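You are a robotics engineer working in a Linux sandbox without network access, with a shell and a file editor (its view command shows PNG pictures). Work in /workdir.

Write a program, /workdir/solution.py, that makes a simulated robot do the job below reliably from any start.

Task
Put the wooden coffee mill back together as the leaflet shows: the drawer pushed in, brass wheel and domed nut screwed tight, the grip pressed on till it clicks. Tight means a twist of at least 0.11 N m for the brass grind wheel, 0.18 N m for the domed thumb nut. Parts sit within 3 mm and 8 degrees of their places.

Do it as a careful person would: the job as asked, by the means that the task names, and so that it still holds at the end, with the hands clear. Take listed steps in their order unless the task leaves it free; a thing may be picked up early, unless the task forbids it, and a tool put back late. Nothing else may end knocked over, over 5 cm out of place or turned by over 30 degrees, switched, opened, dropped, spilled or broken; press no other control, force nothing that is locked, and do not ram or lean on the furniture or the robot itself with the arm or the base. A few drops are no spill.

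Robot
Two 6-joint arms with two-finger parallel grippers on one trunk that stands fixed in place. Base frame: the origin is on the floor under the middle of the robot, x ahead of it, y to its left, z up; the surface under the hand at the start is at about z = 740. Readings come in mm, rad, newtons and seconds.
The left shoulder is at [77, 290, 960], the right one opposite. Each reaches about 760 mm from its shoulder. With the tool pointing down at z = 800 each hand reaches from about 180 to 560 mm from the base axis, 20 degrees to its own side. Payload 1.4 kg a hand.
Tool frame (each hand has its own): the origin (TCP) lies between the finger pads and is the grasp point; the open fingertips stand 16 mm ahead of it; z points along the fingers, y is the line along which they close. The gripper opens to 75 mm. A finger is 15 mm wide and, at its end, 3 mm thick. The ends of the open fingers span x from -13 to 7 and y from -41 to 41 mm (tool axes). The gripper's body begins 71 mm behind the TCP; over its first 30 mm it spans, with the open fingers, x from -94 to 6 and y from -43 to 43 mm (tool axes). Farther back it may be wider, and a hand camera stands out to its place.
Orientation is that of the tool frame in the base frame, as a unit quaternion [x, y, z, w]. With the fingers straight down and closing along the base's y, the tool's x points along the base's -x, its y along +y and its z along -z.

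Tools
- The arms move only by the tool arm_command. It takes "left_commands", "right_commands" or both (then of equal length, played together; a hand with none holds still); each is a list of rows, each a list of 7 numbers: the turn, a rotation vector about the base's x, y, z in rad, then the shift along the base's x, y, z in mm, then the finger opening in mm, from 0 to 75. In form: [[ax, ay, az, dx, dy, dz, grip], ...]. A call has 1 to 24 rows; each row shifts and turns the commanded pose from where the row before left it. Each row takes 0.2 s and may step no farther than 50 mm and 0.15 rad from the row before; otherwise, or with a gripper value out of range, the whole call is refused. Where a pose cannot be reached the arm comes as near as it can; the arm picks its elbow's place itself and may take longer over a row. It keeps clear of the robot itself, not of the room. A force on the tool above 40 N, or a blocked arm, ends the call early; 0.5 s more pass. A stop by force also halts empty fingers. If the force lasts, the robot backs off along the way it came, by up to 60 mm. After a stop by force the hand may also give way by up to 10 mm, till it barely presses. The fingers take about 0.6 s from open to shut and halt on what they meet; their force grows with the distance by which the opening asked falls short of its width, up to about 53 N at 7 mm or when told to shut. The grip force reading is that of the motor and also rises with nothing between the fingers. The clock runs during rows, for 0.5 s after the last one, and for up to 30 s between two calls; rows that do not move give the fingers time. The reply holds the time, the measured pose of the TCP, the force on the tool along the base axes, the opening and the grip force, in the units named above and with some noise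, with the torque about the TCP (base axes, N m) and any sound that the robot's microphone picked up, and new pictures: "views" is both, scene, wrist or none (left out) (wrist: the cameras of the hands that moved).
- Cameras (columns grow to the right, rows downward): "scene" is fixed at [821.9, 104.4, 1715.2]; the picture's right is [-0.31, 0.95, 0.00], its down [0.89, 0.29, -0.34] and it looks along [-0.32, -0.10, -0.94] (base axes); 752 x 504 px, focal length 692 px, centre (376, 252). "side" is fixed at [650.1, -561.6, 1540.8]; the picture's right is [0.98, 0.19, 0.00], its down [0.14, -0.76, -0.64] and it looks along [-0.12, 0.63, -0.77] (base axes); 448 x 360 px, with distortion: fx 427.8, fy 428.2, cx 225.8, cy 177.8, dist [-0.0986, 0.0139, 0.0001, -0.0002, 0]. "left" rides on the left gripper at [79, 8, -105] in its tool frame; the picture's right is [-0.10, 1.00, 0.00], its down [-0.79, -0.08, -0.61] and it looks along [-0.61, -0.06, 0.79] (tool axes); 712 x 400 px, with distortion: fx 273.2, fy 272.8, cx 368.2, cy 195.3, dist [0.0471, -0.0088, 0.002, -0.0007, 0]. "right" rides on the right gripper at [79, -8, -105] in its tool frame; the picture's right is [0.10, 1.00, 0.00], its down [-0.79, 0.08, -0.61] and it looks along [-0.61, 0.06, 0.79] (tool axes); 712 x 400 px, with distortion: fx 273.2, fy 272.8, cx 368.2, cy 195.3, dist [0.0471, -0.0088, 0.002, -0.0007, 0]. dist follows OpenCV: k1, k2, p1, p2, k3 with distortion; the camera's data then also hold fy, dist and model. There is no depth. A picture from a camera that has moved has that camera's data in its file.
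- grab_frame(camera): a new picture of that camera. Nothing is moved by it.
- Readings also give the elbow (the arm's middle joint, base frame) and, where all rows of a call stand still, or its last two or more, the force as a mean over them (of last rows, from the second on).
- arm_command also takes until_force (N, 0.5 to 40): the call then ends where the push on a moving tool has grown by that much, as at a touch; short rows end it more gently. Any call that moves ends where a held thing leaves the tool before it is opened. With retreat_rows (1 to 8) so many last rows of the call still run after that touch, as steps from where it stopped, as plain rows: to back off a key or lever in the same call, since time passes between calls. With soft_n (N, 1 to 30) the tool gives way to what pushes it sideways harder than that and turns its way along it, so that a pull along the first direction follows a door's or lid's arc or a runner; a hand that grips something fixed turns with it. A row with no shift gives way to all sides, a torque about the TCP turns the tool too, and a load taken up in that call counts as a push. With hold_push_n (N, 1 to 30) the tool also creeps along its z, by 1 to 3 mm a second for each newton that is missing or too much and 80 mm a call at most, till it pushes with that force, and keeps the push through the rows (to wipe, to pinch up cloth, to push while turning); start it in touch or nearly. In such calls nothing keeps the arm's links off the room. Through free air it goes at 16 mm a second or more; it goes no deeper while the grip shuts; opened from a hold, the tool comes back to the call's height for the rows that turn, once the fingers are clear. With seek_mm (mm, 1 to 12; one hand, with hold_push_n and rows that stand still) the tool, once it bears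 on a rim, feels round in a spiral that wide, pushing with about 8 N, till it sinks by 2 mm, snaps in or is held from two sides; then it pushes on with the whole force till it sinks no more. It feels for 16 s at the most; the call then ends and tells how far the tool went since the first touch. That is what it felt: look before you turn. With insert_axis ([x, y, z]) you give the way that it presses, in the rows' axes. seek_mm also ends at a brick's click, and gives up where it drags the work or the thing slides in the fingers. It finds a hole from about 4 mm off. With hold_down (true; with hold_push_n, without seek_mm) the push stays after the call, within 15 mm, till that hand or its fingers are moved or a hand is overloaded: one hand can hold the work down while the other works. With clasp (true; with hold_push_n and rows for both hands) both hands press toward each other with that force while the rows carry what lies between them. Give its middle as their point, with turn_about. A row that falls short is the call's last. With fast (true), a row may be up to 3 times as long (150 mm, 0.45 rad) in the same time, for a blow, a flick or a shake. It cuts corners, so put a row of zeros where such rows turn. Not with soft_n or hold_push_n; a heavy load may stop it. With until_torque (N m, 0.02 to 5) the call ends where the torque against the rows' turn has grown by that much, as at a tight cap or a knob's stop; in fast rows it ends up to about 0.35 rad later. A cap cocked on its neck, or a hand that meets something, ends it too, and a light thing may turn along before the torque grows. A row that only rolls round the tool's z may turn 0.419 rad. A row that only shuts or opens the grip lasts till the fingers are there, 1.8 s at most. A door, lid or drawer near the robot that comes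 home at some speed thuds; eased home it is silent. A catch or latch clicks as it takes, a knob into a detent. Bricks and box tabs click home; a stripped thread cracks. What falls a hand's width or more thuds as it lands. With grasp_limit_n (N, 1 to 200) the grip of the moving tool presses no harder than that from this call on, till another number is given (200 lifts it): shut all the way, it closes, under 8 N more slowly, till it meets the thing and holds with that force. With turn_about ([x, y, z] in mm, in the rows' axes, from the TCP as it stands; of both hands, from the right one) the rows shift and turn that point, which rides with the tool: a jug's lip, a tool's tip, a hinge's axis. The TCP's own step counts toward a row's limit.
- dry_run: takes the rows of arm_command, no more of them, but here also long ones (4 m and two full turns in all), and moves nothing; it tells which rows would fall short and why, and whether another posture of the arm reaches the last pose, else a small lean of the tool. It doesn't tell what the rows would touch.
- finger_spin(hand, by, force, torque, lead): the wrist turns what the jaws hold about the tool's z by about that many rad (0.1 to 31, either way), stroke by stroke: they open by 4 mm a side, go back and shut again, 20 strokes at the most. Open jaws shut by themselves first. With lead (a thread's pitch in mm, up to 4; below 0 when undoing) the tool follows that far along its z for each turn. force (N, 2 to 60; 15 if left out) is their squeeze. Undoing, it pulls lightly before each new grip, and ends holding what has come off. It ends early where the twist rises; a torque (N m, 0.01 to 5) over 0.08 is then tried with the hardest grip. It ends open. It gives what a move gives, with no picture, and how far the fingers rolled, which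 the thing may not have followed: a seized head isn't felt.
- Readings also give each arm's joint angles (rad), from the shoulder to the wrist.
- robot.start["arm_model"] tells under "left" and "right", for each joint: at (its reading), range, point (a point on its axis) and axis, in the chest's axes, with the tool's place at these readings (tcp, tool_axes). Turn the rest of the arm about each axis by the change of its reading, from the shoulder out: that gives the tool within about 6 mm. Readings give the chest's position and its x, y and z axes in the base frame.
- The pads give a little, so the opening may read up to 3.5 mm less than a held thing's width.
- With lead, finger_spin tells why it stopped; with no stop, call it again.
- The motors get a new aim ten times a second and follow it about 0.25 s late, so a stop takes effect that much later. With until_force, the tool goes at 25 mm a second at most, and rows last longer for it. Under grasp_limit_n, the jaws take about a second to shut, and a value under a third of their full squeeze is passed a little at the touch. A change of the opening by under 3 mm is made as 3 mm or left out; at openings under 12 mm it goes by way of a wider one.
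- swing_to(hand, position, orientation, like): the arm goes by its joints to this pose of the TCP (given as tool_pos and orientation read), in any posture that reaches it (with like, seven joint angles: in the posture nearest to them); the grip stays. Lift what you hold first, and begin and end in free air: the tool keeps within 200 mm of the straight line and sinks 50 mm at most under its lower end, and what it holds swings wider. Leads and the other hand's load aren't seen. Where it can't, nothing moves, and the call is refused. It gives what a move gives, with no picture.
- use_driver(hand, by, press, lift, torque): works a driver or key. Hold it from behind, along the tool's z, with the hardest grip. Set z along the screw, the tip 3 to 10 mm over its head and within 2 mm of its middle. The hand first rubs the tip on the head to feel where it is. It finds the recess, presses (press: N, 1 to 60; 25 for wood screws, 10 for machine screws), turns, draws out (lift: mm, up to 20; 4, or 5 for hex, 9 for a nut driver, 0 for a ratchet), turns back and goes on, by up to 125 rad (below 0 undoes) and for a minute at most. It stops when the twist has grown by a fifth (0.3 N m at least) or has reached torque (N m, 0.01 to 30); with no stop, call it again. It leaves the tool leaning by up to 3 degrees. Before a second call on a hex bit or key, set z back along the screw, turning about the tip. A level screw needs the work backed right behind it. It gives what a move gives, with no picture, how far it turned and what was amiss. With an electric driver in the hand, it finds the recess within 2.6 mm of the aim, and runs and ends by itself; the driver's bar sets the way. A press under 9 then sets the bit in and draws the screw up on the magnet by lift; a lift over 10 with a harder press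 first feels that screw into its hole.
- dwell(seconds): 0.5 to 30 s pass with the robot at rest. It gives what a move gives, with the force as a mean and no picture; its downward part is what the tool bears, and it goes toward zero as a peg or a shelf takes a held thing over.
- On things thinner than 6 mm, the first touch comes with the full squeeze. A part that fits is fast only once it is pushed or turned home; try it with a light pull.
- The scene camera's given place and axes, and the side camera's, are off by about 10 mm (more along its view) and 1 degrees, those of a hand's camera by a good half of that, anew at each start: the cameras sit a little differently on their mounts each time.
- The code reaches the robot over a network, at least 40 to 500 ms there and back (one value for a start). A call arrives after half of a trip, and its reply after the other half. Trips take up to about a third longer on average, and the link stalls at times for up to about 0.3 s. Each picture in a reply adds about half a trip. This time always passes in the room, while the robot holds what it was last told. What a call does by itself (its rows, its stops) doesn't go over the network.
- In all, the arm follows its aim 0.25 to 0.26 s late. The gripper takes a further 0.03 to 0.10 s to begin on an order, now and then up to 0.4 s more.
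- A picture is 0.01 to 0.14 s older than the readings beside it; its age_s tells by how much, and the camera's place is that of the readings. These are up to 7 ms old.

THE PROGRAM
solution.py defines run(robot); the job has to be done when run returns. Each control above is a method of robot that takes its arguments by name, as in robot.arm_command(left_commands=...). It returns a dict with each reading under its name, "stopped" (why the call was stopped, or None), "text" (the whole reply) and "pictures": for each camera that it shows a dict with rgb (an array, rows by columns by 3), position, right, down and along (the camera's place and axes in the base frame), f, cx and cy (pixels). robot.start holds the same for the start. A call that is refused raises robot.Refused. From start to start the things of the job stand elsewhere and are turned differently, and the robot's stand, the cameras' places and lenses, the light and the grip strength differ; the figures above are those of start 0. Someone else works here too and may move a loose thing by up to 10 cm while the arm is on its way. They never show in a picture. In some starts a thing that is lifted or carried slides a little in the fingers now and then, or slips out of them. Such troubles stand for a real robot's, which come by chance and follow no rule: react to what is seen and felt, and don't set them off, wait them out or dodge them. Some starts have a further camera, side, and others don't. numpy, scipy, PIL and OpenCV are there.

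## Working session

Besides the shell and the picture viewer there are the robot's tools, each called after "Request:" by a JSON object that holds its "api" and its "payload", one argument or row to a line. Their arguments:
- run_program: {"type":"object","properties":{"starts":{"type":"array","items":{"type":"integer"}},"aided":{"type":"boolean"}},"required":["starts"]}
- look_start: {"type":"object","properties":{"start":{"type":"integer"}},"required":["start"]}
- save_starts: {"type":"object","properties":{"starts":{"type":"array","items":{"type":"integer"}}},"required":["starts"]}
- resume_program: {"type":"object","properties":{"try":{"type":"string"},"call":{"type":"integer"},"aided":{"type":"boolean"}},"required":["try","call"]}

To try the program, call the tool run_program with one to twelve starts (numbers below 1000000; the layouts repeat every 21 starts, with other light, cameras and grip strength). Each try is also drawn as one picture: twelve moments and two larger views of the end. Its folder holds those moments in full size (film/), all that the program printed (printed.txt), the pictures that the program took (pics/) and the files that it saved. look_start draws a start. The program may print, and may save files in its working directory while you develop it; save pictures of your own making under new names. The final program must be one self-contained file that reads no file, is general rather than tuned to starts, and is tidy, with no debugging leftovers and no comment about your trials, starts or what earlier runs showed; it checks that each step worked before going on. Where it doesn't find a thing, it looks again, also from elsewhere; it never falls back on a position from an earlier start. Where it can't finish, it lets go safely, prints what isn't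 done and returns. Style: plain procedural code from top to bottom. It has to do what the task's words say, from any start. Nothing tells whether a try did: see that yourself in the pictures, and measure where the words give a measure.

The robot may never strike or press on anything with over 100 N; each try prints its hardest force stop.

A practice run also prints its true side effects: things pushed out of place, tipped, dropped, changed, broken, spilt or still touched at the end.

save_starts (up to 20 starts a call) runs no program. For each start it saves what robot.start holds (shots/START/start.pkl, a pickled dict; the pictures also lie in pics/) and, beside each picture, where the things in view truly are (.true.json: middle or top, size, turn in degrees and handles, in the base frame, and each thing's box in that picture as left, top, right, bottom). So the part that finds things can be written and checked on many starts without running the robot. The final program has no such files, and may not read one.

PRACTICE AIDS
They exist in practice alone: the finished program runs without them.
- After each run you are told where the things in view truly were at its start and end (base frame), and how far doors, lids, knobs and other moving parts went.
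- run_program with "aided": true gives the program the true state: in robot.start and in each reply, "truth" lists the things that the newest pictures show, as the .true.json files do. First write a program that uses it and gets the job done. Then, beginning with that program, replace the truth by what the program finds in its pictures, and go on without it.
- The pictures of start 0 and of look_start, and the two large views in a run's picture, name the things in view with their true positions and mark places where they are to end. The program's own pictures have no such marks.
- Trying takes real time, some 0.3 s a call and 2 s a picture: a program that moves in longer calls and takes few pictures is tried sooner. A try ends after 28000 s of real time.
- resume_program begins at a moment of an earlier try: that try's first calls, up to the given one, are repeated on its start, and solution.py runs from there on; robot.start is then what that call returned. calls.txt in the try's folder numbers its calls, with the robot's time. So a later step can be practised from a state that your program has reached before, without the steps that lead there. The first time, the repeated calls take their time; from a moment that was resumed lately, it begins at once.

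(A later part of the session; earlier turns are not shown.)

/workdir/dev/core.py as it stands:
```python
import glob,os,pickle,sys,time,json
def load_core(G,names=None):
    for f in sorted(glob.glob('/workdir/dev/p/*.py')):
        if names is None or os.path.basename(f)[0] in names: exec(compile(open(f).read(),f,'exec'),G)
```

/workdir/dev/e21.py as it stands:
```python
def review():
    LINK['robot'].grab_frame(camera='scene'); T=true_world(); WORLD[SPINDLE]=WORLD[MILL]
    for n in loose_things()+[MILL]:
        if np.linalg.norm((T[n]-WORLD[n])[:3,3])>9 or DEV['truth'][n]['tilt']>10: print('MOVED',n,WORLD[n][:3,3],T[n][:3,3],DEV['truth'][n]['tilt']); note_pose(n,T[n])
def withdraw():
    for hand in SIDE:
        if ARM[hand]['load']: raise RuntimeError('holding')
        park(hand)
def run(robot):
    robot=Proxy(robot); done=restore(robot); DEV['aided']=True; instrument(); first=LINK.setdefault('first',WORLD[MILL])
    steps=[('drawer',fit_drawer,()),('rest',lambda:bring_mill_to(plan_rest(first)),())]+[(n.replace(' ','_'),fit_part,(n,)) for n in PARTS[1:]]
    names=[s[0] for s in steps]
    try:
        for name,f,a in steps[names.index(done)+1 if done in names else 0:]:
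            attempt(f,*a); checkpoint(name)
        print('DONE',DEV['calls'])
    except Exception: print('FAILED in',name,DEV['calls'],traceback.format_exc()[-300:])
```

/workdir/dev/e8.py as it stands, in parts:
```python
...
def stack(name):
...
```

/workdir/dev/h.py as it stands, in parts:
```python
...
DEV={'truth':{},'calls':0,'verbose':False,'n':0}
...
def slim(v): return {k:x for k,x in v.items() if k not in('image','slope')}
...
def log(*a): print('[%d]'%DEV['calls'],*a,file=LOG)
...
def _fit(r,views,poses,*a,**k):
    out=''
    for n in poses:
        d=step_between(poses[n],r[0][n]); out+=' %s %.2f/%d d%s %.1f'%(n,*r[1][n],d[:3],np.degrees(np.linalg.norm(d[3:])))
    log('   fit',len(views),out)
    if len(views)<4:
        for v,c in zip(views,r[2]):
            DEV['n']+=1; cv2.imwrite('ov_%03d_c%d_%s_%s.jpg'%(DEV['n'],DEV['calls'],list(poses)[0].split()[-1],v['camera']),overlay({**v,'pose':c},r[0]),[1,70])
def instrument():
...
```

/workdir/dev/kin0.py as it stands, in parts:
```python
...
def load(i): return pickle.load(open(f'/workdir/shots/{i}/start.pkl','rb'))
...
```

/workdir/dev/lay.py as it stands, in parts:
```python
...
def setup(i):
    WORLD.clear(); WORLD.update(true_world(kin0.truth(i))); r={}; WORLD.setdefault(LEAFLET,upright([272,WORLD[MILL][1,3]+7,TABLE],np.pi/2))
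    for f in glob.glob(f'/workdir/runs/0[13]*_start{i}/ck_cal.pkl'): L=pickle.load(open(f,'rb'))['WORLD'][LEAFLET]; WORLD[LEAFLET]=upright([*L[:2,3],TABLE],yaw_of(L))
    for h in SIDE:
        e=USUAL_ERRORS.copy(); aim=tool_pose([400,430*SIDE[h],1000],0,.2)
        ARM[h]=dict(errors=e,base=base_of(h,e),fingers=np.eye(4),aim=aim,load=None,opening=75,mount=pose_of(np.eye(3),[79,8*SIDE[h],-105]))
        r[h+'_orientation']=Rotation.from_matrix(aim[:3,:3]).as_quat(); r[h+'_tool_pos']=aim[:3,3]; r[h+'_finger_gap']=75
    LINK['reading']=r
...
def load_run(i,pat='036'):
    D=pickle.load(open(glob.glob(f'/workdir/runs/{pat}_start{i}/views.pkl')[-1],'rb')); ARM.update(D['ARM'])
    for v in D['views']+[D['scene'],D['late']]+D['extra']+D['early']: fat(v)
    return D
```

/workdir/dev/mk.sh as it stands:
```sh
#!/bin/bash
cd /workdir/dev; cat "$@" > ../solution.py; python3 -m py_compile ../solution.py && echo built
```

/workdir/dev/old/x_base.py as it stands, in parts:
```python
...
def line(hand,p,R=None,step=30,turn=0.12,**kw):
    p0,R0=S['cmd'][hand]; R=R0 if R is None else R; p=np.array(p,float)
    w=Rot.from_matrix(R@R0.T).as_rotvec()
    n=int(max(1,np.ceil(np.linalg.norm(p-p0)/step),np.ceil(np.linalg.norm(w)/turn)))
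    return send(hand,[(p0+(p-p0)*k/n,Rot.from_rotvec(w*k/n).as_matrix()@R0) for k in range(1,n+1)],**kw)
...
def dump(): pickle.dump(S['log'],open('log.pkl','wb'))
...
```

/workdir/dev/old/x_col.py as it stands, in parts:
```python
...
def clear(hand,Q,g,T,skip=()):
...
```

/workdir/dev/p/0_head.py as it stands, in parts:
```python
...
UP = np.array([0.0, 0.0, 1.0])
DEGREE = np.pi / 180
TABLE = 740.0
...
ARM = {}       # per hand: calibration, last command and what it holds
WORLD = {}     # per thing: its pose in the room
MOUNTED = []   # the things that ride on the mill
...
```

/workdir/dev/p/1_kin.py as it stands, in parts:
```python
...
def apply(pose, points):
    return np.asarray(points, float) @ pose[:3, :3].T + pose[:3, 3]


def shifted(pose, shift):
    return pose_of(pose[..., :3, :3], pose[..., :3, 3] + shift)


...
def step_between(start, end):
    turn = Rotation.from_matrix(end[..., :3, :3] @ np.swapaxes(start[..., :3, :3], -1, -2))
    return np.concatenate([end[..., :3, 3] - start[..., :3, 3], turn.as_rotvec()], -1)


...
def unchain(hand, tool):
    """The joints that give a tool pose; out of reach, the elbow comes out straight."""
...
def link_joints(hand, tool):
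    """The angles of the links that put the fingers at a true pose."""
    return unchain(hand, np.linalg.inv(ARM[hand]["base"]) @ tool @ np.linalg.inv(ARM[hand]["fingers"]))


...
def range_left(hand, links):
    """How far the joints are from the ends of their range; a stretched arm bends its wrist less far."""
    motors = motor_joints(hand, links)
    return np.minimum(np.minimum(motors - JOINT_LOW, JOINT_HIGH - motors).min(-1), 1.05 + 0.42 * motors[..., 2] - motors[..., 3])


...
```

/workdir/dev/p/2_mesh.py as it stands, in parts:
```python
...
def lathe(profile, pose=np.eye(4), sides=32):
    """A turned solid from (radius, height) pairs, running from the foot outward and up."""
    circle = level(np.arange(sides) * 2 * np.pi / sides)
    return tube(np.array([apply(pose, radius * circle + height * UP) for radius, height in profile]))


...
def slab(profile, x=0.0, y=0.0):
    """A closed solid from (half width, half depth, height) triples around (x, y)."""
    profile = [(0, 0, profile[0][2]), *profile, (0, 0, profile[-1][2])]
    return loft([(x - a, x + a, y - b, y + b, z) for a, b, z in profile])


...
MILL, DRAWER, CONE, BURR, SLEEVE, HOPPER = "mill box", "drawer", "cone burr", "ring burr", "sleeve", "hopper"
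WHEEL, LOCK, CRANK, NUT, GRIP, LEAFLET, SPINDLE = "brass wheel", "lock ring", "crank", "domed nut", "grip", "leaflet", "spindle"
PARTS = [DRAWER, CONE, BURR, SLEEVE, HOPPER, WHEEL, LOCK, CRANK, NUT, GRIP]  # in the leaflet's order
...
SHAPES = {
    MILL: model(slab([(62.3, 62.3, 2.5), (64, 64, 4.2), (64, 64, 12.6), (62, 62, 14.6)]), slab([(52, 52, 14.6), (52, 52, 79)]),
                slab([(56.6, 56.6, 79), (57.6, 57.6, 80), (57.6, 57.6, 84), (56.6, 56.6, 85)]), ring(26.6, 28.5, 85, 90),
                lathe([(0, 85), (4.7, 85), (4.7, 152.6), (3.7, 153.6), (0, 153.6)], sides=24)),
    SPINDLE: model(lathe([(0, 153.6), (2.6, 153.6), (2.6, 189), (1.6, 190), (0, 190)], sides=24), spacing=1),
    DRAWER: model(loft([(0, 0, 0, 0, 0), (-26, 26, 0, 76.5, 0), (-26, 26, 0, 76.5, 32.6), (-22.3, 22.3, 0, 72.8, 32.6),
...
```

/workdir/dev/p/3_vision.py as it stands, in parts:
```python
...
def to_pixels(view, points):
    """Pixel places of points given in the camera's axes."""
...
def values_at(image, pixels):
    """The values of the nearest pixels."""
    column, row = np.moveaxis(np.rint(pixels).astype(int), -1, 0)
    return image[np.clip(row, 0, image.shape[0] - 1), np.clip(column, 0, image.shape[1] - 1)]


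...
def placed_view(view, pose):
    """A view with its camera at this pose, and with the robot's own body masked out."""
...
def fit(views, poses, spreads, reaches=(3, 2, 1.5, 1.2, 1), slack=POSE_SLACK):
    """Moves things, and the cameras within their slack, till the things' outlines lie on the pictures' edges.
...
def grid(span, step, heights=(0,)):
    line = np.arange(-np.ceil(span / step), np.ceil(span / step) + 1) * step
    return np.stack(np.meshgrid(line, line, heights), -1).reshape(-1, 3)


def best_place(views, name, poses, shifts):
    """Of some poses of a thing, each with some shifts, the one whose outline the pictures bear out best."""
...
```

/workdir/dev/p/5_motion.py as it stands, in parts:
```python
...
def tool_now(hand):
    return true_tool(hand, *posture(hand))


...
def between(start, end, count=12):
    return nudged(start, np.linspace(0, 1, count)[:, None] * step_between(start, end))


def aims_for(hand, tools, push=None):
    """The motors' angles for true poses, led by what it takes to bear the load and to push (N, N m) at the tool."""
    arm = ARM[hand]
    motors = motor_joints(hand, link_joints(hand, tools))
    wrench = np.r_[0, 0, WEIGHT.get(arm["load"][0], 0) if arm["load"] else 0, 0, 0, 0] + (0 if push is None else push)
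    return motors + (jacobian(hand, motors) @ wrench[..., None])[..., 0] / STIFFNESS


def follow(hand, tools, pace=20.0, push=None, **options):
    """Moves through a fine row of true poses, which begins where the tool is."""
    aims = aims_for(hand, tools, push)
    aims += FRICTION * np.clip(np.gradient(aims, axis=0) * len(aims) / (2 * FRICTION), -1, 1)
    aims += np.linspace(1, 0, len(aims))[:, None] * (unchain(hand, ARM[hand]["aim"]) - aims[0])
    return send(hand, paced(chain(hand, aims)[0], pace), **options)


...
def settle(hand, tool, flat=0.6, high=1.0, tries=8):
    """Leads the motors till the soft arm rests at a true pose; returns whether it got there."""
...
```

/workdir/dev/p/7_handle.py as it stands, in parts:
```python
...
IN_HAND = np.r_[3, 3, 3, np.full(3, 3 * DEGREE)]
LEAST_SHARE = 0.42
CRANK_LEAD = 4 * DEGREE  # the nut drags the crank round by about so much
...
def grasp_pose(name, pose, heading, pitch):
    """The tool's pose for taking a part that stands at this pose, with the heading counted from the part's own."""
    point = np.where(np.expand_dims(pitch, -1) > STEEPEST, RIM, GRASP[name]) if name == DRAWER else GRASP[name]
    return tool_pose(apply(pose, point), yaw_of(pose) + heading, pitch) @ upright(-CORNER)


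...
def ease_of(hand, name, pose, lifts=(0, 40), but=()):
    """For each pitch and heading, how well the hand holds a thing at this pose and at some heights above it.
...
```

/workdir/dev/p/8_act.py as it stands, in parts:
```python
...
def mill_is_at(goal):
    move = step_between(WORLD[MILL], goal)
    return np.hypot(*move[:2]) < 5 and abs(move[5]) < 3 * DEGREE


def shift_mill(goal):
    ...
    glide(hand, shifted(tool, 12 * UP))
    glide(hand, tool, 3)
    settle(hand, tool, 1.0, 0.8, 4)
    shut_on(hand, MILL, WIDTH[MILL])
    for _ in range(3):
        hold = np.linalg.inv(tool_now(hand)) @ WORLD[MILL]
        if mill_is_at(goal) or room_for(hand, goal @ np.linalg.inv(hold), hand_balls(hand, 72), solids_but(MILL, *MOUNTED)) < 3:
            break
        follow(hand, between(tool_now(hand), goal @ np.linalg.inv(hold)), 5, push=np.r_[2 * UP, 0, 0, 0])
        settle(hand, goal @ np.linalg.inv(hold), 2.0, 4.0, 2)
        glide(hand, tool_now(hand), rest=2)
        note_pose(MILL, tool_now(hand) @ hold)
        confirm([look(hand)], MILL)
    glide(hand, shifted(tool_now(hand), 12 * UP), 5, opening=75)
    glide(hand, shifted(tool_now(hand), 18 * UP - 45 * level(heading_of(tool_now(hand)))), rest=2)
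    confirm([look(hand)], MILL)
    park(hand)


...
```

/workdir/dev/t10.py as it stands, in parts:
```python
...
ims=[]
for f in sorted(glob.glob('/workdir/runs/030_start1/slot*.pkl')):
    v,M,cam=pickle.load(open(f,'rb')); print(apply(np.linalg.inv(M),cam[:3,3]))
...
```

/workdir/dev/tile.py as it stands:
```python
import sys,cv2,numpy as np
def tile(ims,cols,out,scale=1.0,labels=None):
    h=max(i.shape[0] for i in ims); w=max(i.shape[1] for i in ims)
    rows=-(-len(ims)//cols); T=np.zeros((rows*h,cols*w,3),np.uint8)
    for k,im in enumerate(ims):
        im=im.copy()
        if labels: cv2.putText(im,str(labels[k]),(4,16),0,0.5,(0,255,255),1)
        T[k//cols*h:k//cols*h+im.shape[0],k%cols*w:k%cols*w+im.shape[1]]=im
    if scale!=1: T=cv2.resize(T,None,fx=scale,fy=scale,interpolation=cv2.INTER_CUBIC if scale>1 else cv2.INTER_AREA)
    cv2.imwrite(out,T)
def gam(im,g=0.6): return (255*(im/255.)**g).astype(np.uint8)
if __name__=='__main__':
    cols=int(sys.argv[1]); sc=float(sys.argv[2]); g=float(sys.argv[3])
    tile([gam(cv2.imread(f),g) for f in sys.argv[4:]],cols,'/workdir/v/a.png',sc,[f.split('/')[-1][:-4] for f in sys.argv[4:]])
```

```bash
cd /workdir/runs/039_start0; sed -n 5,32p trace.txt | cut -c1-170; ls ov*
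```

```text
88 shut_on g l 3 t 191.6 [496.1 -13.4 840.7] hd -13 p 49 lag [ 0.4 -0.6  2.6] 0.3 F [-0.2  0.   0.2] gap 57.8 53.2
89 follow shift_mill l 10 t 194.3 [501.2  -6.7 841. ] hd -51 p 48 lag [ -6.2   8.9 -12.1] 4.1 F [-0.6  0.  -2. ] gap 56.3 45.4
90 settle g l 3 t 195.6 [501.3  -7.1 840.9] hd -53 p 48 lag [-4.2 10.5 -8.6] 4.3 F [-0.9  2.   0.5] gap 56.3 45.2
91 settle g l 3 t 196.8 [502.2  -5.4 841. ] hd -52 p 49 lag [-0.2 12.6 -6.4] 4.3 F [-2.4  2.7  1.4] gap 56.3 45.1
92 follow glide l 6 t 198.7 [502.6  -4.9 840.8] hd -52 p 49 lag [ 0.1  0.3 -0.2] 0.1 F [0.7 0.6 0.3] gap 56.3 45.0
94 follow shift_mill l 7 t 201.3 [505.4  -3.3 841.3] hd -66 p 48 lag [ -3.3  10.5 -11.1] 4.4 F [-1.  -0.2 -1.5] gap 56.3 45.8
95 settle g l 4 t 202.8 [507.   -4.7 841.4] hd -68 p 49 lag [ 4.8 12.8 -5.1] 4.0 F [3.  2.5 0.9] gap 56.3 45.4
96 settle g l 3 t 204.1 [506.3  -5.2 840.9] hd -68 p 49 lag [11.1 17.4 -4.9] 4.5 F [2.4 2.  1.6] gap 56.3 45.3
97 follow glide l 7 t 206.1 [506.5  -5.6 840.7] hd -67 p 49 lag [ 0.3 -0.1 -0.3] 0.3 F [-0.1  0.3 -0.4] gap 56.3 45.2
99 follow shift_mill l 7 t 208.7 [506.7  -4.  840.9] hd -66 p 49 lag [ -1.1   9.7 -13.4] 2.7 F [ 3.2  0.1 -2.7] gap 56.3 44.9
100 settle g l 3 t 210.0 [506.   -3.8 841.2] hd -66 p 49 lag [  5.4  15.4 -12.4] 3.5 F [ 3.3  1.2 -2.1] gap 56.3 45.0
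101 settle g l 3 t 211.2 [504.8  -5.7 841.9] hd -67 p 48 lag [11.2 18.9 -9.7] 4.4 F [ 4.7  1.6 -0.5] gap 56.3 45.5
102 follow glide l 7 t 213.3 [505.6  -4.4 840.9] hd -66 p 48 lag [ 0.4  1.  -1. ] 0.9 F [ 0.4 -0.4 -0.2] gap 56.3 45.4
104 follow glide l 8 t 216.3 [506.3  -3.9 851.5] hd -66 p 48 lag [-0.7  0.8 -4.9] 0.5 F [-1.8  0.2  1. ] gap 75.0 0.2
105 follow glide l 8 t 218.6 [486.5  36.  867.2] hd -66 p 48 lag [ 0.6 -1.3 -2.4] 0.5 F [ 0.7 -0.8 -0.5] gap 75.0 0.0
107 follow travel l 17 t 223.1 [ 389.1  400.6 1020.1] hd 0 p 20 lag [-0.4 -0.7 -2.5] 0.6 F [ 0.4 -0.3 -1.1] gap 75.0 0.0
109 follow travel r 22 t 228.5 [ 727.9 -123.5  809.2] hd -12 p 55 lag [-1.  -0.7 -0.9] 0.6 F [-1.4 -0.6  0. ] gap 42.0 0.1
111 follow glide r 8 t 231.2 [ 732.7 -121.8  778.8] hd -13 p 55 lag [2.  0.7 4.5] 0.6 F [-2.  -0.9 -0.3] gap 42.0 0.1
112 follow glide r 7 t 233.2 [ 731.1 -123.1  770.6] hd -13 p 55 lag [2.1 1.  3.6] 1.1 F [ 2.   0.8 -0.2] gap 42.0 0.0
113 settle g r 2 t 234.3 [ 730.  -123.4  771.1] hd -13 p 55 lag [2.3 0.6 4. ] 1.2 F [-0.7  0.   0.4] gap 42.0 0.0
114 shut_on g r 3 t 235.8 [ 730.1 -123.8  771.4] hd -13 p 55 lag [2.4 0.3 4.2] 0.7 F [0.  0.5 0.4] gap 29.0 53.1
115 follow glide r 8 t 238.1 [ 729.8 -123.7  810.8] hd -13 p 55 lag [-2.6 -1.4 -8.4] 1.6 F [ 3.9  1.4 -1.4] gap 29.0 53.3
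116 follow travel r 6 t 240.0 [ 720.8 -128.   840. ] hd -16 p 55 lag [-1.9 -1.8 -8.5] 1.5 F [1.5 1.6 0.8] gap 29.0 53.0
117 follow travel r 17 t 244.1 [645.7 -86.5 815.7] hd 64 p 54 lag [-1.9 -0.3 -8.8] 1.3 F [ 0.1 -0.1 -0.9] gap 29.0 53.5
118 follow glide r 10 t 246.7 [643.6 -86.5 795.4] hd 64 p 55 lag [-0.8 -1.5 -0.8] 0.4 F [1.  0.5 0.1] gap 29.0 53.5
ov_001_c84_box_left.jpg
ov_002_c93_box_left.jpg
ov_003_c98_box_left.jpg
ov_004_c103_box_left.jpg
ov_005_c106_box_left.jpg
ov_006_c110_drawer_right.jpg
ov_007_c119_box_right.jpg
```

View /workdir/runs/039_start0/ov_007_c119_box_right.jpg

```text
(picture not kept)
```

```bash
cd /workdir/dev; cat > t22.py <<'EOF'
from lay import *
import tile as TL
setup(1)
ims=[]
for f in sorted(glob.glob('/workdir/runs/030_start1/slot*.pkl')):
    v,M,c=pickle.load(open(f,'rb'))
    xs,zs=np.meshgrid(np.arange(-70,70,0.25),np.arange(95,-5,-0.25))
    P=apply(np.linalg.inv(c)@M,np.stack([xs,np.full_like(xs,-52),zs],-1))
    px=to_pixels(v,P).astype(np.float32); im=TL.gam(cv2.remap(v['rgb'][...,::-1].copy(),px,None,cv2.INTER_CUBIC),0.55)
    for x in range(-60,61,10): cv2.line(im,((x+70)*4,0),((x+70)*4,8),(0,255,255)); cv2.putText(im,str(x),((x+70)*4-8,20),0,0.35,(0,255,255))
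    for z in range(0,91,10): cv2.line(im,(0,(95-z)*4),(8,(95-z)*4),(0,255,255)); cv2.putText(im,str(z),(10,(95-z)*4+4),0,0.35,(0,255,255))
    for x in (-28,28): cv2.circle(im,((x+70)*4,int((95-53)*4)),2,(255,0,255),-1)
    ims.append(im)
TL.tile(ims,3,'/workdir/v/a.png')
EOF
python3 t22.py
```

```text
(no output)
```

View /workdir/v/a.png

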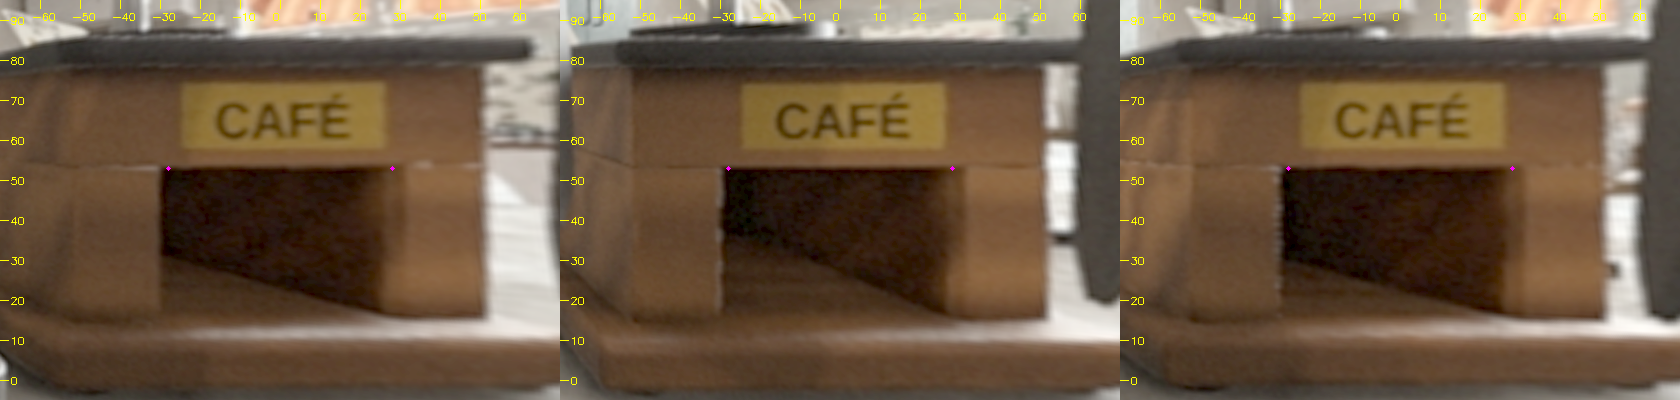

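```bash
cd /workdir/dev; python3 - <<'EOF'
s=open('p/2_mesh.py').read()
s=s.replace('''                lathe([(0, 85), (4.7, 85), (4.7, 152.6), (3.7, 153.6), (0, 153.6)], sides=24)),''','''                lathe([(0, 85), (4.7, 85), (4.7, 152.6), (3.7, 153.6), (0, 153.6)], sides=24),
                slab([(29, 0.05, 14.6), (29, 0.05, 53.2)], y=-52.05), slab([(25.5, 0.05, 57.7), (25.5, 0.05, 74.3)], y=-52.3)),''')
open('p/2_mesh.py','w').write(s)
s=open('p/8_act.py').read()
s=s.replace('''        follow(hand, between(tool_now(hand), goal @ np.linalg.inv(hold)), 5, push=np.r_[2 * UP, 0, 0, 0])
        settle(hand, goal @ np.linalg.inv(hold), 2.0, 4.0, 2)
''','''        move = step_between(WORLD[MILL], goal) * [1, 1, 0, 0, 0, 55]
        drag = move / np.linalg.norm(move) * [7, 7, 0, 0, 0, 0.45]
        follow(hand, between(tool_now(hand), goal @ np.linalg.inv(hold)), 5, push=drag + np.r_[2 * UP, 0, 0, 0])
''')
s=s.replace("np.hypot(*move[:2]) < 5 and abs(move[5]) < 3 * DEGREE","np.hypot(*move[:2]) < 6 and abs(move[5]) < 3 * DEGREE")
open('p/8_act.py','w').write(s)
s=open('h.py').read()
s=s.replace("""    if len(views)<4:
""","""    if len(views)<4:
        pickle.dump(dict(views=[slim(v) for v in views],WORLD=WORLD,poses=poses,result=r,by=sys._getframe(3).f_code.co_name,ARM=ARM,MOUNTED=MOUNTED),open('fit_%03d_%s.pkl'%(DEV['calls'],list(poses)[0].split()[-1]),'wb'))
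""")
open('h.py','w').write(s)
EOF
sed -i 's/^LEAST_SHARE = 0.42/LEAST_SHARE = 0.28/' p/7_handle.py
./mk.sh p/*.py h.py e21.py
```

```text
built
```

Request:
{"api": "resume_program", "payload": {
  "try": "036_start0",
  "call": 81,
  "aided": true
}}

```text
start 0: the program ran to its end; ended at 287 s after 68 calls; force stops 0; side effects: moulin drawer is still touched; picture: runs/040_start0/film.png
truly, at the start (base frame, mm): table mill box middle [503.0, -16.0, 835.0], turned 102.0 degrees; cone burr middle [523.0, -135.0, 753.0], turned 94.0 degrees; ring burr middle [442.0, -133.0, 750.0], turned 84.0 degrees; white sleeve middle [674.0, -105.0, 751.0], turned 97.0 degrees; green hopper middle [447.0, -230.0, 764.0], turned 93.0 degrees; red lock ring middle [395.0, 284.0, 744.0], turned 73.0 degrees; black crank middle [516.0, 160.0, 751.0], turned 61.0 degrees; grounds tray middle [744.0, -86.0, 759.0], turned -12.0 degrees; brass grind wheel middle [427.0, 97.0, 746.0], turned 78.0 degrees; domed thumb nut middle [619.0, -1.0, 751.0], turned 74.0 degrees; wooden crank grip middle [489.0, 257.0, 759.0], turned 98.0 degrees; leaflet middle [271.0, 70.0, 873.0], turned 78.0 degrees; blue clock rim middle [490.0, -415.0, 749.0], turned 90.0 degrees; leaflet middle [261.0, -620.0, 873.0], turned 90.0 degrees; red clock hand middle [634.0, -393.0, 746.0], turned 160.0 degrees
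truly, at the end (base frame, mm): table mill box middle [504.0, -15.0, 835.0], turned 63.0 degrees; cone burr middle [523.0, -135.0, 753.0], turned 94.0 degrees; ring burr middle [442.0, -133.0, 750.0], turned 84.0 degrees; white sleeve middle [674.0, -105.0, 751.0], turned 97.0 degrees; green hopper middle [447.0, -230.0, 764.0], turned 93.0 degrees; red lock ring middle [395.0, 284.0, 744.0], turned 73.0 degrees; black crank middle [516.0, 160.0, 751.0], turned 61.0 degrees; grounds tray middle [608.0, -65.0, 774.0], turned 62.0 degrees; brass grind wheel middle [427.0, 97.0, 746.0], turned 78.0 degrees; domed thumb nut middle [619.0, -1.0, 751.0], turned 74.0 degrees; wooden crank grip middle [489.0, 257.0, 759.0], turned 98.0 degrees; red clock hand middle [634.0, -393.0, 746.0], turned 160.0 degrees; blue clock rim middle [490.0, -415.0, 749.0], turned 90.0 degrees; leaflet middle [271.0, 70.0, 873.0], turned 78.0 degrees; clock cell middle [644.0, -485.0, 755.0], turned 90.0 degrees; cell cradle middle [645.0, -485.0, 747.0], turned 90.0 degrees
Trouble: the drawer does not go into its slot
FAILED in drawer 149 empt(f,*a); checkpoint(name)
    ~~~~~~~^^^^^^
  File "solution.py", line 1576, in attempt
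    withdraw()
    ~~~~~~~~^^
  File "solution.py", line 1695, in withdraw
    if ARM[hand]['load']: raise RuntimeError('holding')
                          ^^^^^^^^^^^^^^^^^^^^^^^^^^^^^
RuntimeError: holding
```

```bash
cd /workdir/runs/040_start0; cat log.txt | cut -c1-200
```

```text
[0] restored /workdir/runs/036_start0/ck_cal.pkl diff 0.90
[82] shift [0. 0.] -40
[84]    fit 1  mill box 0.82/748 d[-1.6  0.6  0.3] 0.2
[87]   shut at [70.5  0.1 71.9]
[91]    fit 1  mill box 0.70/784 d[-1.1  1.5  0.1] 1.3
[94]    fit 1  mill box 0.70/784 d[0.2 0.9 0.1] 0.4
[97]    fit 1  mill box 0.79/734 d[0.  0.9 0.1] 0.0
[99] shifted [0.8 1.6] 0.8 TRUE mill box [0. 0. 0.] yaw 0.0 tilt 0 | mill [504. -15.] 63.0 0
[99] take drawer right hd -12 p 55 [ 738.5 -110.8  740.1] cpu 13
[101]    fit 1  drawer 0.65/433 d[-0.5  0.1  0.2] 1.0
[107]   unsettled [-2.5 -1.7 -0.1]
[107]   shut at [19.1 16.9 25.1]
[109] took drawer gap 29.2
[113]    fit 1  mill box 0.36/651 d[ 0.5 -2.9 -0. ] 0.0
[113]    fit 1  drawer 0.70/264 d[-1.6 -6.9  0.1] 1.9
[114]   drawer [  -3.  -142.9   25.2] yaw -1.4 lean 0.5 TRUE drawer [  -1.3 -143.    24. ] yaw -1.0 tilt 1 | mill [504. -15.] 63.0 0
[118]   unsettled [-0.8 -0.4 -2.2]
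[122]    fit 1  mill box 0.30/592 d[-1.4  0.6 -0. ] 0.7
[122]    fit 1  drawer 0.72/238 d[-0.1 -0.6 -0.1] 0.2
[123]   drawer [  -3.3 -127.5   18. ] yaw -3.2 lean 2.7 TRUE drawer [  -0.9 -126.9   14. ] yaw -2.0 tilt 4 | mill [504. -15.] 63.0 0
[126]    fit 1  mill box 0.36/625 d[ 1.2 -2.2  0.2] 1.7
[126]    fit 1  drawer 0.73/267 d[-0.1  0.1  0.1] 0.3
[127]   drawer [   5.4 -138.    20.1] yaw 0.6 lean 2.1 TRUE drawer [   3.6 -138.5   18. ] yaw 0.0 tilt 3 | mill [504. -15.] 63.0 0
[131]   unsettled [1.9 0.5 1.3]
[135]    fit 1  mill box 0.33/589 d[-1.4  2.1 -0.1] 1.1
[135]    fit 1  drawer 0.78/232 d[ 0.   0.1 -0.1] 0.5
[136]   drawer [  -4.4 -124.1   17. ] yaw -3.2 lean 2.1 TRUE drawer [  -4.1 -123.8   14. ] yaw -3.0 tilt 4 | mill [504. -15.] 63.0 0
[139]    fit 1  mill box 0.36/628 d[ 0.9 -2.3 -0. ] 0.4
[139]    fit 1  drawer 0.76/262 d[-0.1 -0.1  0.2] 0.5
[140]   drawer [   3.6 -138.4   21.7] yaw -0.4 lean 2.2 TRUE drawer [   1.8 -139.4   19. ] yaw 0.0 tilt 3 | mill [504. -15.] 63.0 0
[147]    fit 1  mill box 0.29/590 d[-0.8  2.4 -0.1] 0.7
[147]    fit 1  drawer 0.75/232 d[ 0.3  0.2 -0.2] 0.3
[148]   drawer [  -4.  -124.6   17.4] yaw -3.0 lean 2.4 TRUE drawer [  -3.6 -123.8   14. ] yaw -2.0 tilt 4 | mill [504. -15.] 63.0 0
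```

```bash
cd /workdir/runs/040_start0; awk '$1>=102 && $1<=134' trace.txt | cut -c1-170; python3 ../../dev/tile.py 2 0.6 0.8 ov_*c113_drawer*.jpg ov_*c122_*.jpg ov_*c135_drawer*
```

```text
102 follow glide r 8 t 219.1 [ 748.7 -118.7  807.7] hd -13 p 59 lag [13.3  6.2 35.8] 5.6 F [-7.6 -3.8  4.5] gap 42.0 0.0
103 follow glide r 7 t 221.3 [ 734.7 -123.4  768.9] hd -14 p 56 lag [0.2 1.1 0.1] 1.3 F [-1.9 -1.4  1.2] gap 42.0 0.0
104 settle g r 2 t 222.4 [ 735.6 -126.4  771.8] hd -13 p 56 lag [1.2 0.1 1.6] 2.5 F [-35.6 -12.9  11.9] gap 42.0 0.4
105 settle g r 3 t 224.2 [ 732.9 -123.5  770.3] hd -13 p 55 lag [ 2.3 -0.1  1.3] 2.9 F [ 2.  -0.2 -0.4] gap 42.0 0.1
106 settle g r 2 t 225.2 [ 733.5 -124.6  769.6] hd -13 p 55 lag [2.6 0.4 0.6] 3.4 F [1.5 0.4 0.6] gap 42.0 0.1
107 settle g r 2 t 226.3 [ 732.6 -126.5  770.3] hd -13 p 55 lag [2.8 0.2 0.4] 3.0 F [2.5 1.8 0.3] gap 42.0 0.0
108 shut_on g r 3 t 227.8 [ 730.4 -125.8  769.7] hd -13 p 54 lag [ 0.8  0.5 -0.3] 2.5 F [-0.1  0.1  0.3] gap 29.2 54.0
109 follow glide r 8 t 230.1 [ 734.  -125.4  803.5] hd -14 p 56 lag [-2.4 -1.1 -9.8] 1.3 F [ 3.   0.8 -1.2] gap 29.2 53.5
110 follow travel r 5 t 231.8 [ 726.2 -126.7  837.1] hd -18 p 58 lag [-0.7 -0.8 -4.2] 1.3 F [ 5.   1.7 -0.5] gap 29.2 53.0
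111 follow travel r 17 t 235.9 [639.  -98.9 811.9] hd 62 p 55 lag [ -2.5  -0.1 -10.8] 2.2 F [ 1.1 -0.1 -1.2] gap 29.2 52.5
112 follow glide r 9 t 238.3 [640.2 -98.  794.1] hd 62 p 56 lag [-0.9 -1.  -2.9] 2.1 F [ 0.  -0.4 -0.4] gap 29.2 52.7
115 settle g r 4 t 240.5 [633.  -92.5 786.5] hd 64 p 56 lag [-1.6 -2.5 -8.3] 2.1 F [ 0.4  0.3 -0.9] gap 29.2 52.8
116 settle g r 2 t 241.5 [631.4 -91.3 785.1] hd 63 p 56 lag [ -2.9  -2.6 -11.4] 1.9 F [ 0.3  0.  -0.6] gap 29.2 52.8
117 settle g r 3 t 242.8 [635.  -91.6 792.1] hd 63 p 56 lag [-2.2 -2.2 -9.4] 2.0 F [-2.2 -0.5 -0.3] gap 29.2 52.7
118 settle g r 2 t 243.9 [633.4 -91.5 787.9] hd 63 p 57 lag [-2.  -2.2 -9.6] 2.3 F [ 1.2 -0.4 -0.9] gap 29.2 52.7
119 follow glide r 8 t 246.1 [634.6 -90.3 784.1] hd 62 p 58 lag [ 0.5 -0.2  1.8] 1.9 F [-1.7 -0.9  1.9] gap 29.2 53.7
120 follow glide r 7 t 248.2 [627.8 -88.9 783.7] hd 62 p 58 lag [ 3.1 -2.4 -0.8] 2.3 F [ 0.9 -0.2  0.8] gap 29.0 53.3
121 follow glide r 8 t 250.5 [624.  -89.5 787.3] hd 61 p 59 lag [ 13.  -10.2   2.8] 3.4 F [ 3.  -1.5 -0.5] gap 29.0 53.2
124 follow glide r 10 t 253.8 [639.2 -92.3 783.6] hd 63 p 58 lag [-2.3  0.  -2.6] 2.0 F [-1.4 -0.4 -0.1] gap 29.0 53.2
125 follow glide r 8 t 256.1 [638.9 -92.4 788.7] hd 63 p 58 lag [ -3.7  -1.2 -12.8] 2.6 F [-0.3  0.2 -0.9] gap 29.0 53.1
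128 settle g r 3 t 257.9 [633.3 -96.7 790.4] hd 62 p 56 lag [ -2.3  -2.5 -10.6] 2.4 F [ 1.1 -0.6 -0.4] gap 29.0 52.9
129 settle g r 2 t 259.0 [631.6 -94.3 789.6] hd 62 p 56 lag [-2.4 -2.3 -7.7] 1.9 F [ 0.3 -0.2 -0.4] gap 29.0 53.0
130 settle g r 2 t 260.1 [631.6 -94.5 790.5] hd 62 p 56 lag [-3.  -1.5 -5.7] 2.0 F [-0.5 -0.4  0.9] gap 29.0 52.9
131 settle g r 2 t 261.1 [634.8 -94.1 791.5] hd 62 p 56 lag [-1.1 -0.9 -4.2] 2.2 F [-2.7 -0.5 -0.2] gap 29.0 53.1
132 follow glide r 8 t 263.4 [632.6 -93.5 782.5] hd 61 p 58 lag [0.9 0.5 1.5] 2.4 F [ 1.6 -0.2  2. ] gap 29.0 53.9
133 follow glide r 7 t 265.5 [626.7 -91.9 783.3] hd 61 p 58 lag [ 3.2 -2.1 -1.3] 2.4 F [ 0.9  0.1 -0.5] gap 29.0 53.0
134 follow glide r 8 t 267.8 [619.9 -90.5 786.2] hd 60 p 58 lag [ 9.9 -8.5  1.3] 2.9 F [ 1.  -1.   0.6] gap 29.0 53.1
```

View /workdir/v/a.png

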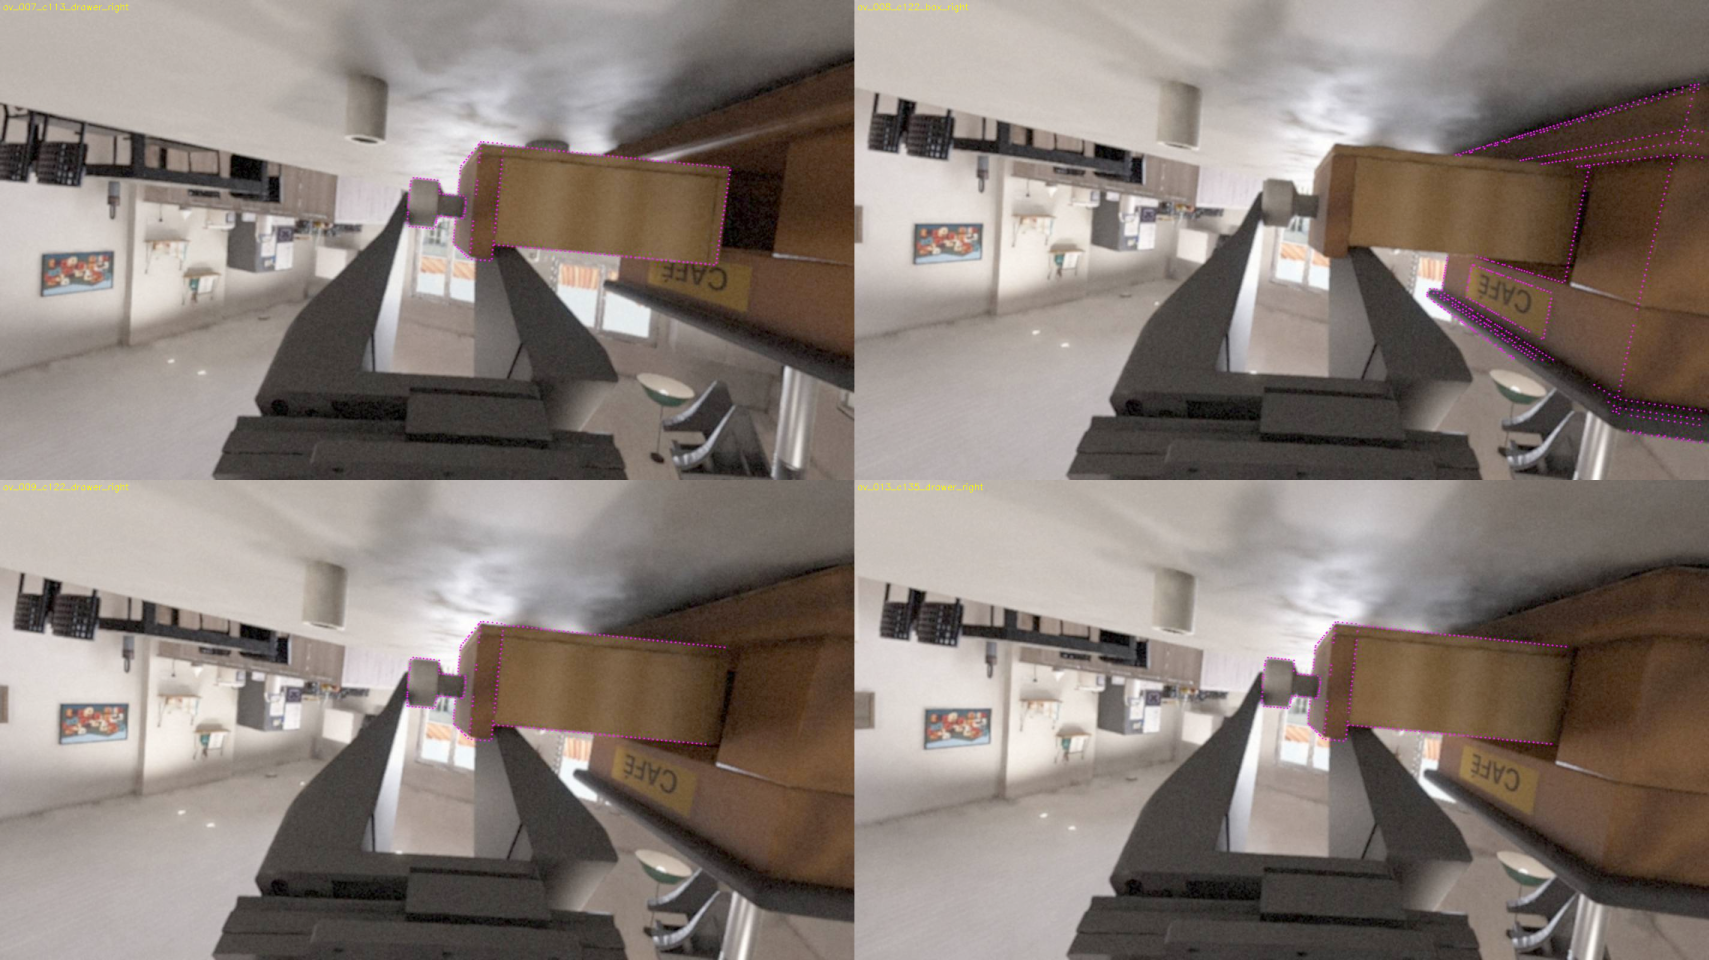

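```bash
cd /workdir/dev; cat > t23.py <<'EOF'
from lay import *
setup(0)
for run in ('039','040'):
    f=sorted(glob.glob('/workdir/runs/%s_start0/fit_*drawer.pkl'%run))
    if not f: continue
    D=pickle.load(open(f[0],'rb')); ARM.update(D['ARM']); WORLD.update(D['WORLD']); WORLD[DRAWER]=D['result'][0][DRAWER]
    np.set_printoptions(precision=3)
    print(unchain('right',ARM['right']['aim']), D['views'][0]['joints'])
    tool=grasp_pose(DRAWER,WORLD[DRAWER],0,55*DEGREE)
    for l in (40,30,20,10,4,0): print(l,aims_for('right',shifted(tool,l*UP)),range_left('right',link_joints('right',shifted(tool,l*UP))))
    print(ease_of('right',DRAWER,WORLD[DRAWER])[:,0])
D=pickle.load(open('/workdir/shots/0/start.pkl','rb')); print([j['range'] for j in D['arm_model']['right']['joints']] if 'joints' in D['arm_model']['right'] else D['arm_model']['right'])
EOF
python3 t23.py; grep -n "EXTRA\|STOP" /workdir/runs/040_start0/log.txt
```

```text
[ 0.345  1.337  0.591  0.267 -0.424  0.379] [ 0.343  1.326  0.602  0.264 -0.423  0.378]
40 [ 0.34   1.447  0.364  0.394 -0.43   0.385] -0.11628963397266445
30 [ 0.34   1.451  0.394  0.359 -0.43   0.385] -0.08622456603915385
20 [ 0.34   1.463  0.41   0.332 -0.43   0.386] -0.06961430212088082
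10 [ 0.34   1.479  0.417  0.309 -0.43   0.386] -0.06269836416729396
4 [ 0.34   1.49   0.417  0.297 -0.431  0.386] -0.06267369003633044
0 [ 0.34   1.499  0.416  0.29  -0.431  0.386] -0.06435055315416244
[-1611.441 -1609.886 -1608.662 -1607.769 -1607.206 -1606.973 -1607.07  -1607.495 -1608.249 -1609.331 -1610.74    132.411   121.606]
{'at': [0.00105, 0.07051, 0.0, 1.69332, 1.37514, 1.56765, -0.00052], 'range': [[-2.58309, 3.01942], [-1.53589, 2.05949], [0.0, 0.0], [0.03491, 3.05433], [-1.53589, 1.53589], [0.03491, 3.10669], [-2.05949, 2.05949]], 'point': [[60.0, -300.0, -40.9], [80.0, -300.0, 0.0], [80.0, -300.0, 0.0], [98.6, -299.9, 263.3], [350.5, -299.7, 275.2], [390.2, -299.7, 201.3], [350.8, -299.6, 165.9]], 'axis': [[0.0, 0.0, 1.0], [-0.001, 1.0, 0.0], [0.0, 0.0, 0.0], [-0.001, 1.0, 0.0], [-0.001, 1.0, 0.0], [-1.0, -0.001, -0.0027], [0.0027, 0.0031, -1.0]], 'slides': [False, False, False, False, False, False, False], 'tcp': [307.2, -299.3, 34.8], 'tool_axes': [[-1.0, -0.0016, -0.0027], [-0.0016, 1.0, 0.0031], [0.0027, 0.0031, -1.0]]}
```

```bash
cd /workdir/dev; cat > t24.py <<'EOF'
from lay import *
import tile as TL
def surface(name,n=150):
    tri=SHAPES[name]['triangles']; area=np.linalg.norm(np.cross(tri[:,1]-tri[:,0],tri[:,2]-tri[:,0]),axis=1); r=np.random.default_rng(0)
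    return np.einsum('nk,nkj->nj',r.dirichlet([1,1,1],n),tri[r.choice(len(tri),n,p=area/area.sum())])
out={}; ims=[]
for i in (0,2,3,4,5,6,9,11,13,15,18):
    D=load_run(i); WORLD.clear(); WORLD.update(pickle.load(open('/workdir/runs/036_start%d/ck_cal.pkl'%i,'rb'))['WORLD']); v=D['late']
    seen,s=best_place([v],MILL,[WORLD[MILL]],grid(45,1.5)); v=placed_view(v,shifted(v['pose'],WORLD[MILL][:3,3]-seen[:3,3]))
    names=[MILL]+PARTS
    P,q,(c,)=fit([v],{n:WORLD[n] for n in names},{n:np.r_[.3,.3,.1,1e-3,1e-3,1e-2] for n in names},(6,5,4,3,2,1.5,1.2),np.r_[15,15,25,np.full(3,1.2*DEGREE)])
    d=step_between(D['late']['pose'],c); v=placed_view(v,c)
    tp=values_at(v['image'],to_pixels(v,apply(np.linalg.inv(c),grid(200,10)+[600,50,TABLE]))).astype(float); tab=np.median(tp,0)
    print(i,'shift',(seen-WORLD[MILL])[:2,3],'%.2f'%s,'cam',d[:3],np.degrees(d[3:]),'q',np.array([q[n][0]*100 for n in names]).astype(int),'table',tab,np.percentile(tp[:,1],[20,90]))
    row=[]
    for n in names:
        px=to_pixels(v,apply(np.linalg.inv(c)@WORLD[n],surface(n,400))); col=values_at(v['image'],px).astype(float)
        out.setdefault(n,[]).append(np.median(np.log((col+6)/(tab+6)),0))
        m=px.mean(0); r={MILL:75,DRAWER:50,CRANK:45,HOPPER:42}.get(n,21); row.append(cv2.resize(cv2.getRectSubPix(v['rgb'],(2*r,2*r),tuple(map(float,m)))[...,::-1],(110,110),interpolation=cv2.INTER_CUBIC))
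    ims+=row
    pickle.dump(c,open('/workdir/runs/036_start%d/scene_pose.pkl'%i,'wb'))
np.set_printoptions(precision=2)
for n,a in out.items():
    a=np.array(a); f=np.c_[a.mean(1),a[:,0]-a[:,1],a[:,1]-a[:,2]]; print('%-12s'%n,f.mean(0),f.std(0),f.min(0),f.max(0))
TL.tile(ims,11,'/workdir/v/a.png')
EOF
python3 t24.py
```

```text
0 shift [-6. 12.] 0.64 cam [ -2.3 -16.1  -0.6] [ 0.5 -0.4  0.8] q [ 80  67  96  88  80  74 100  96  86  85  96] table [140. 130. 119.] [ 74. 147.]
2 shift [-6. 12.] 0.71 cam [ 9.2 -2.9  3.2] [-0.6  0.2 -0.2] q [ 75  76  97  97  90  78 100 100  94  96  96] table [195. 172. 156.] [124. 190.]
3 shift [ 19.5 -10.5] 0.68 cam [-8.5 -4.4 19.6] [1.  0.2 0.5] q [ 88  95  93  96 100  80 100 100  92 100 100] table [194. 168. 142.] [107. 196.]
4 shift [ 7.5 10.5] 0.67 cam [-4.1 -3.8 -0.9] [-0.3  0.2  0.3] q [ 83  89  91 100  92  74 100 100  90 100 100] table [145. 130. 118.] [ 84. 146.]
5 shift [ 0. -6.] 0.66 cam [6.2 1.6 5.9] [0.2 0.3 0.7] q [ 90  82  91  93  87  93 100 100  93 100  95] table [165. 154. 140.] [110. 171.]
6 shift [13.5 13.5] 0.66 cam [  3.7 -11.8   4.8] [-0.2  0.8  0.2] q [ 85  82  90  96  95  82 100 100  97  95 100] table [170. 159. 147.] [107. 172.]
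9 shift [ 13.5 -33. ] 0.64 cam [-0.5  4.9 14.1] [1.4 0.8 0.1] q [ 90  86  93  92 100  96 100 100  97 100  96] table [161. 150. 139.] [100. 165.]
11 shift [10.5  0. ] 0.67 cam [-10.7 -14.2  -9.8] [1.1 0.1 0.7] q [ 81  83  93  94  95  74 100 100  92  92 100] table [180. 169. 152.] [114. 189.]
13 shift [-13.5   4.5] 0.67 cam [-10.7  -7.8   1.8] [ 0.3 -1.1  0.2] q [ 89  80  93  96  90  85 100 100  96 100 100] table [183. 167. 150.] [119. 190.]
15 shift [10.5 13.5] 0.63 cam [ 4.8 -4.  17.5] [-0.6  0.8  0.2] q [ 79  84  91  84 100  78 100 100  93  79 100] table [135. 125. 119.] [ 81. 145.]
18 shift [-18.  -3.] 0.65 cam [15.4  9.9 -1.7] [-0.3 -0.1 -0.4] q [ 80  75  91  91 100  86 100 100  92  88  94] table [155. 138. 125.] [ 88. 154.]
mill box     [-1.12  0.04 -0.03] [0.06 0.03 0.02] [-1.2   0.01 -0.07] [-0.99  0.11  0.01]
drawer       [-0.58  0.28  0.35] [0.04 0.02 0.02] [-0.68  0.24  0.33] [-0.52  0.31  0.39]
cone burr    [-0.44 -0.01 -0.01] [0.08 0.02 0.01] [-0.6  -0.03 -0.04] [-0.29  0.03  0.  ]
ring burr    [-1.33  0.01 -0.01] [0.08 0.02 0.02] [-1.44 -0.02 -0.05] [-1.2   0.04  0.02]
sleeve       [ 0.03 -0.01 -0.  ] [0.1  0.01 0.01] [-0.11 -0.04 -0.03] [0.22 0.01 0.01]
hopper       [-1.41 -0.53  0.07] [0.26 0.06 0.03] [-1.91 -0.67  0.03] [-1.14 -0.46  0.12]
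brass wheel  [-0.57  0.23  0.96] [0.19 0.05 0.09] [-0.79  0.1   0.71] [-0.06  0.29  1.03]
lock ring    [-0.65  0.94  0.05] [0.18 0.16 0.02] [-0.9   0.57  0.02] [-0.27  1.18  0.08]
crank        [-1.22  0.02 -0.05] [0.06 0.02 0.02] [-1.35 -0.   -0.09] [-1.16  0.06 -0.  ]
domed nut    [-0.34  0.   -0.03] [0.09 0.02 0.02] [-0.5  -0.01 -0.05] [-0.2   0.05  0.01]
grip         [-0.23  0.2   0.34] [0.1  0.03 0.03] [-0.37  0.15  0.29] [-0.08  0.24  0.4 ]
```

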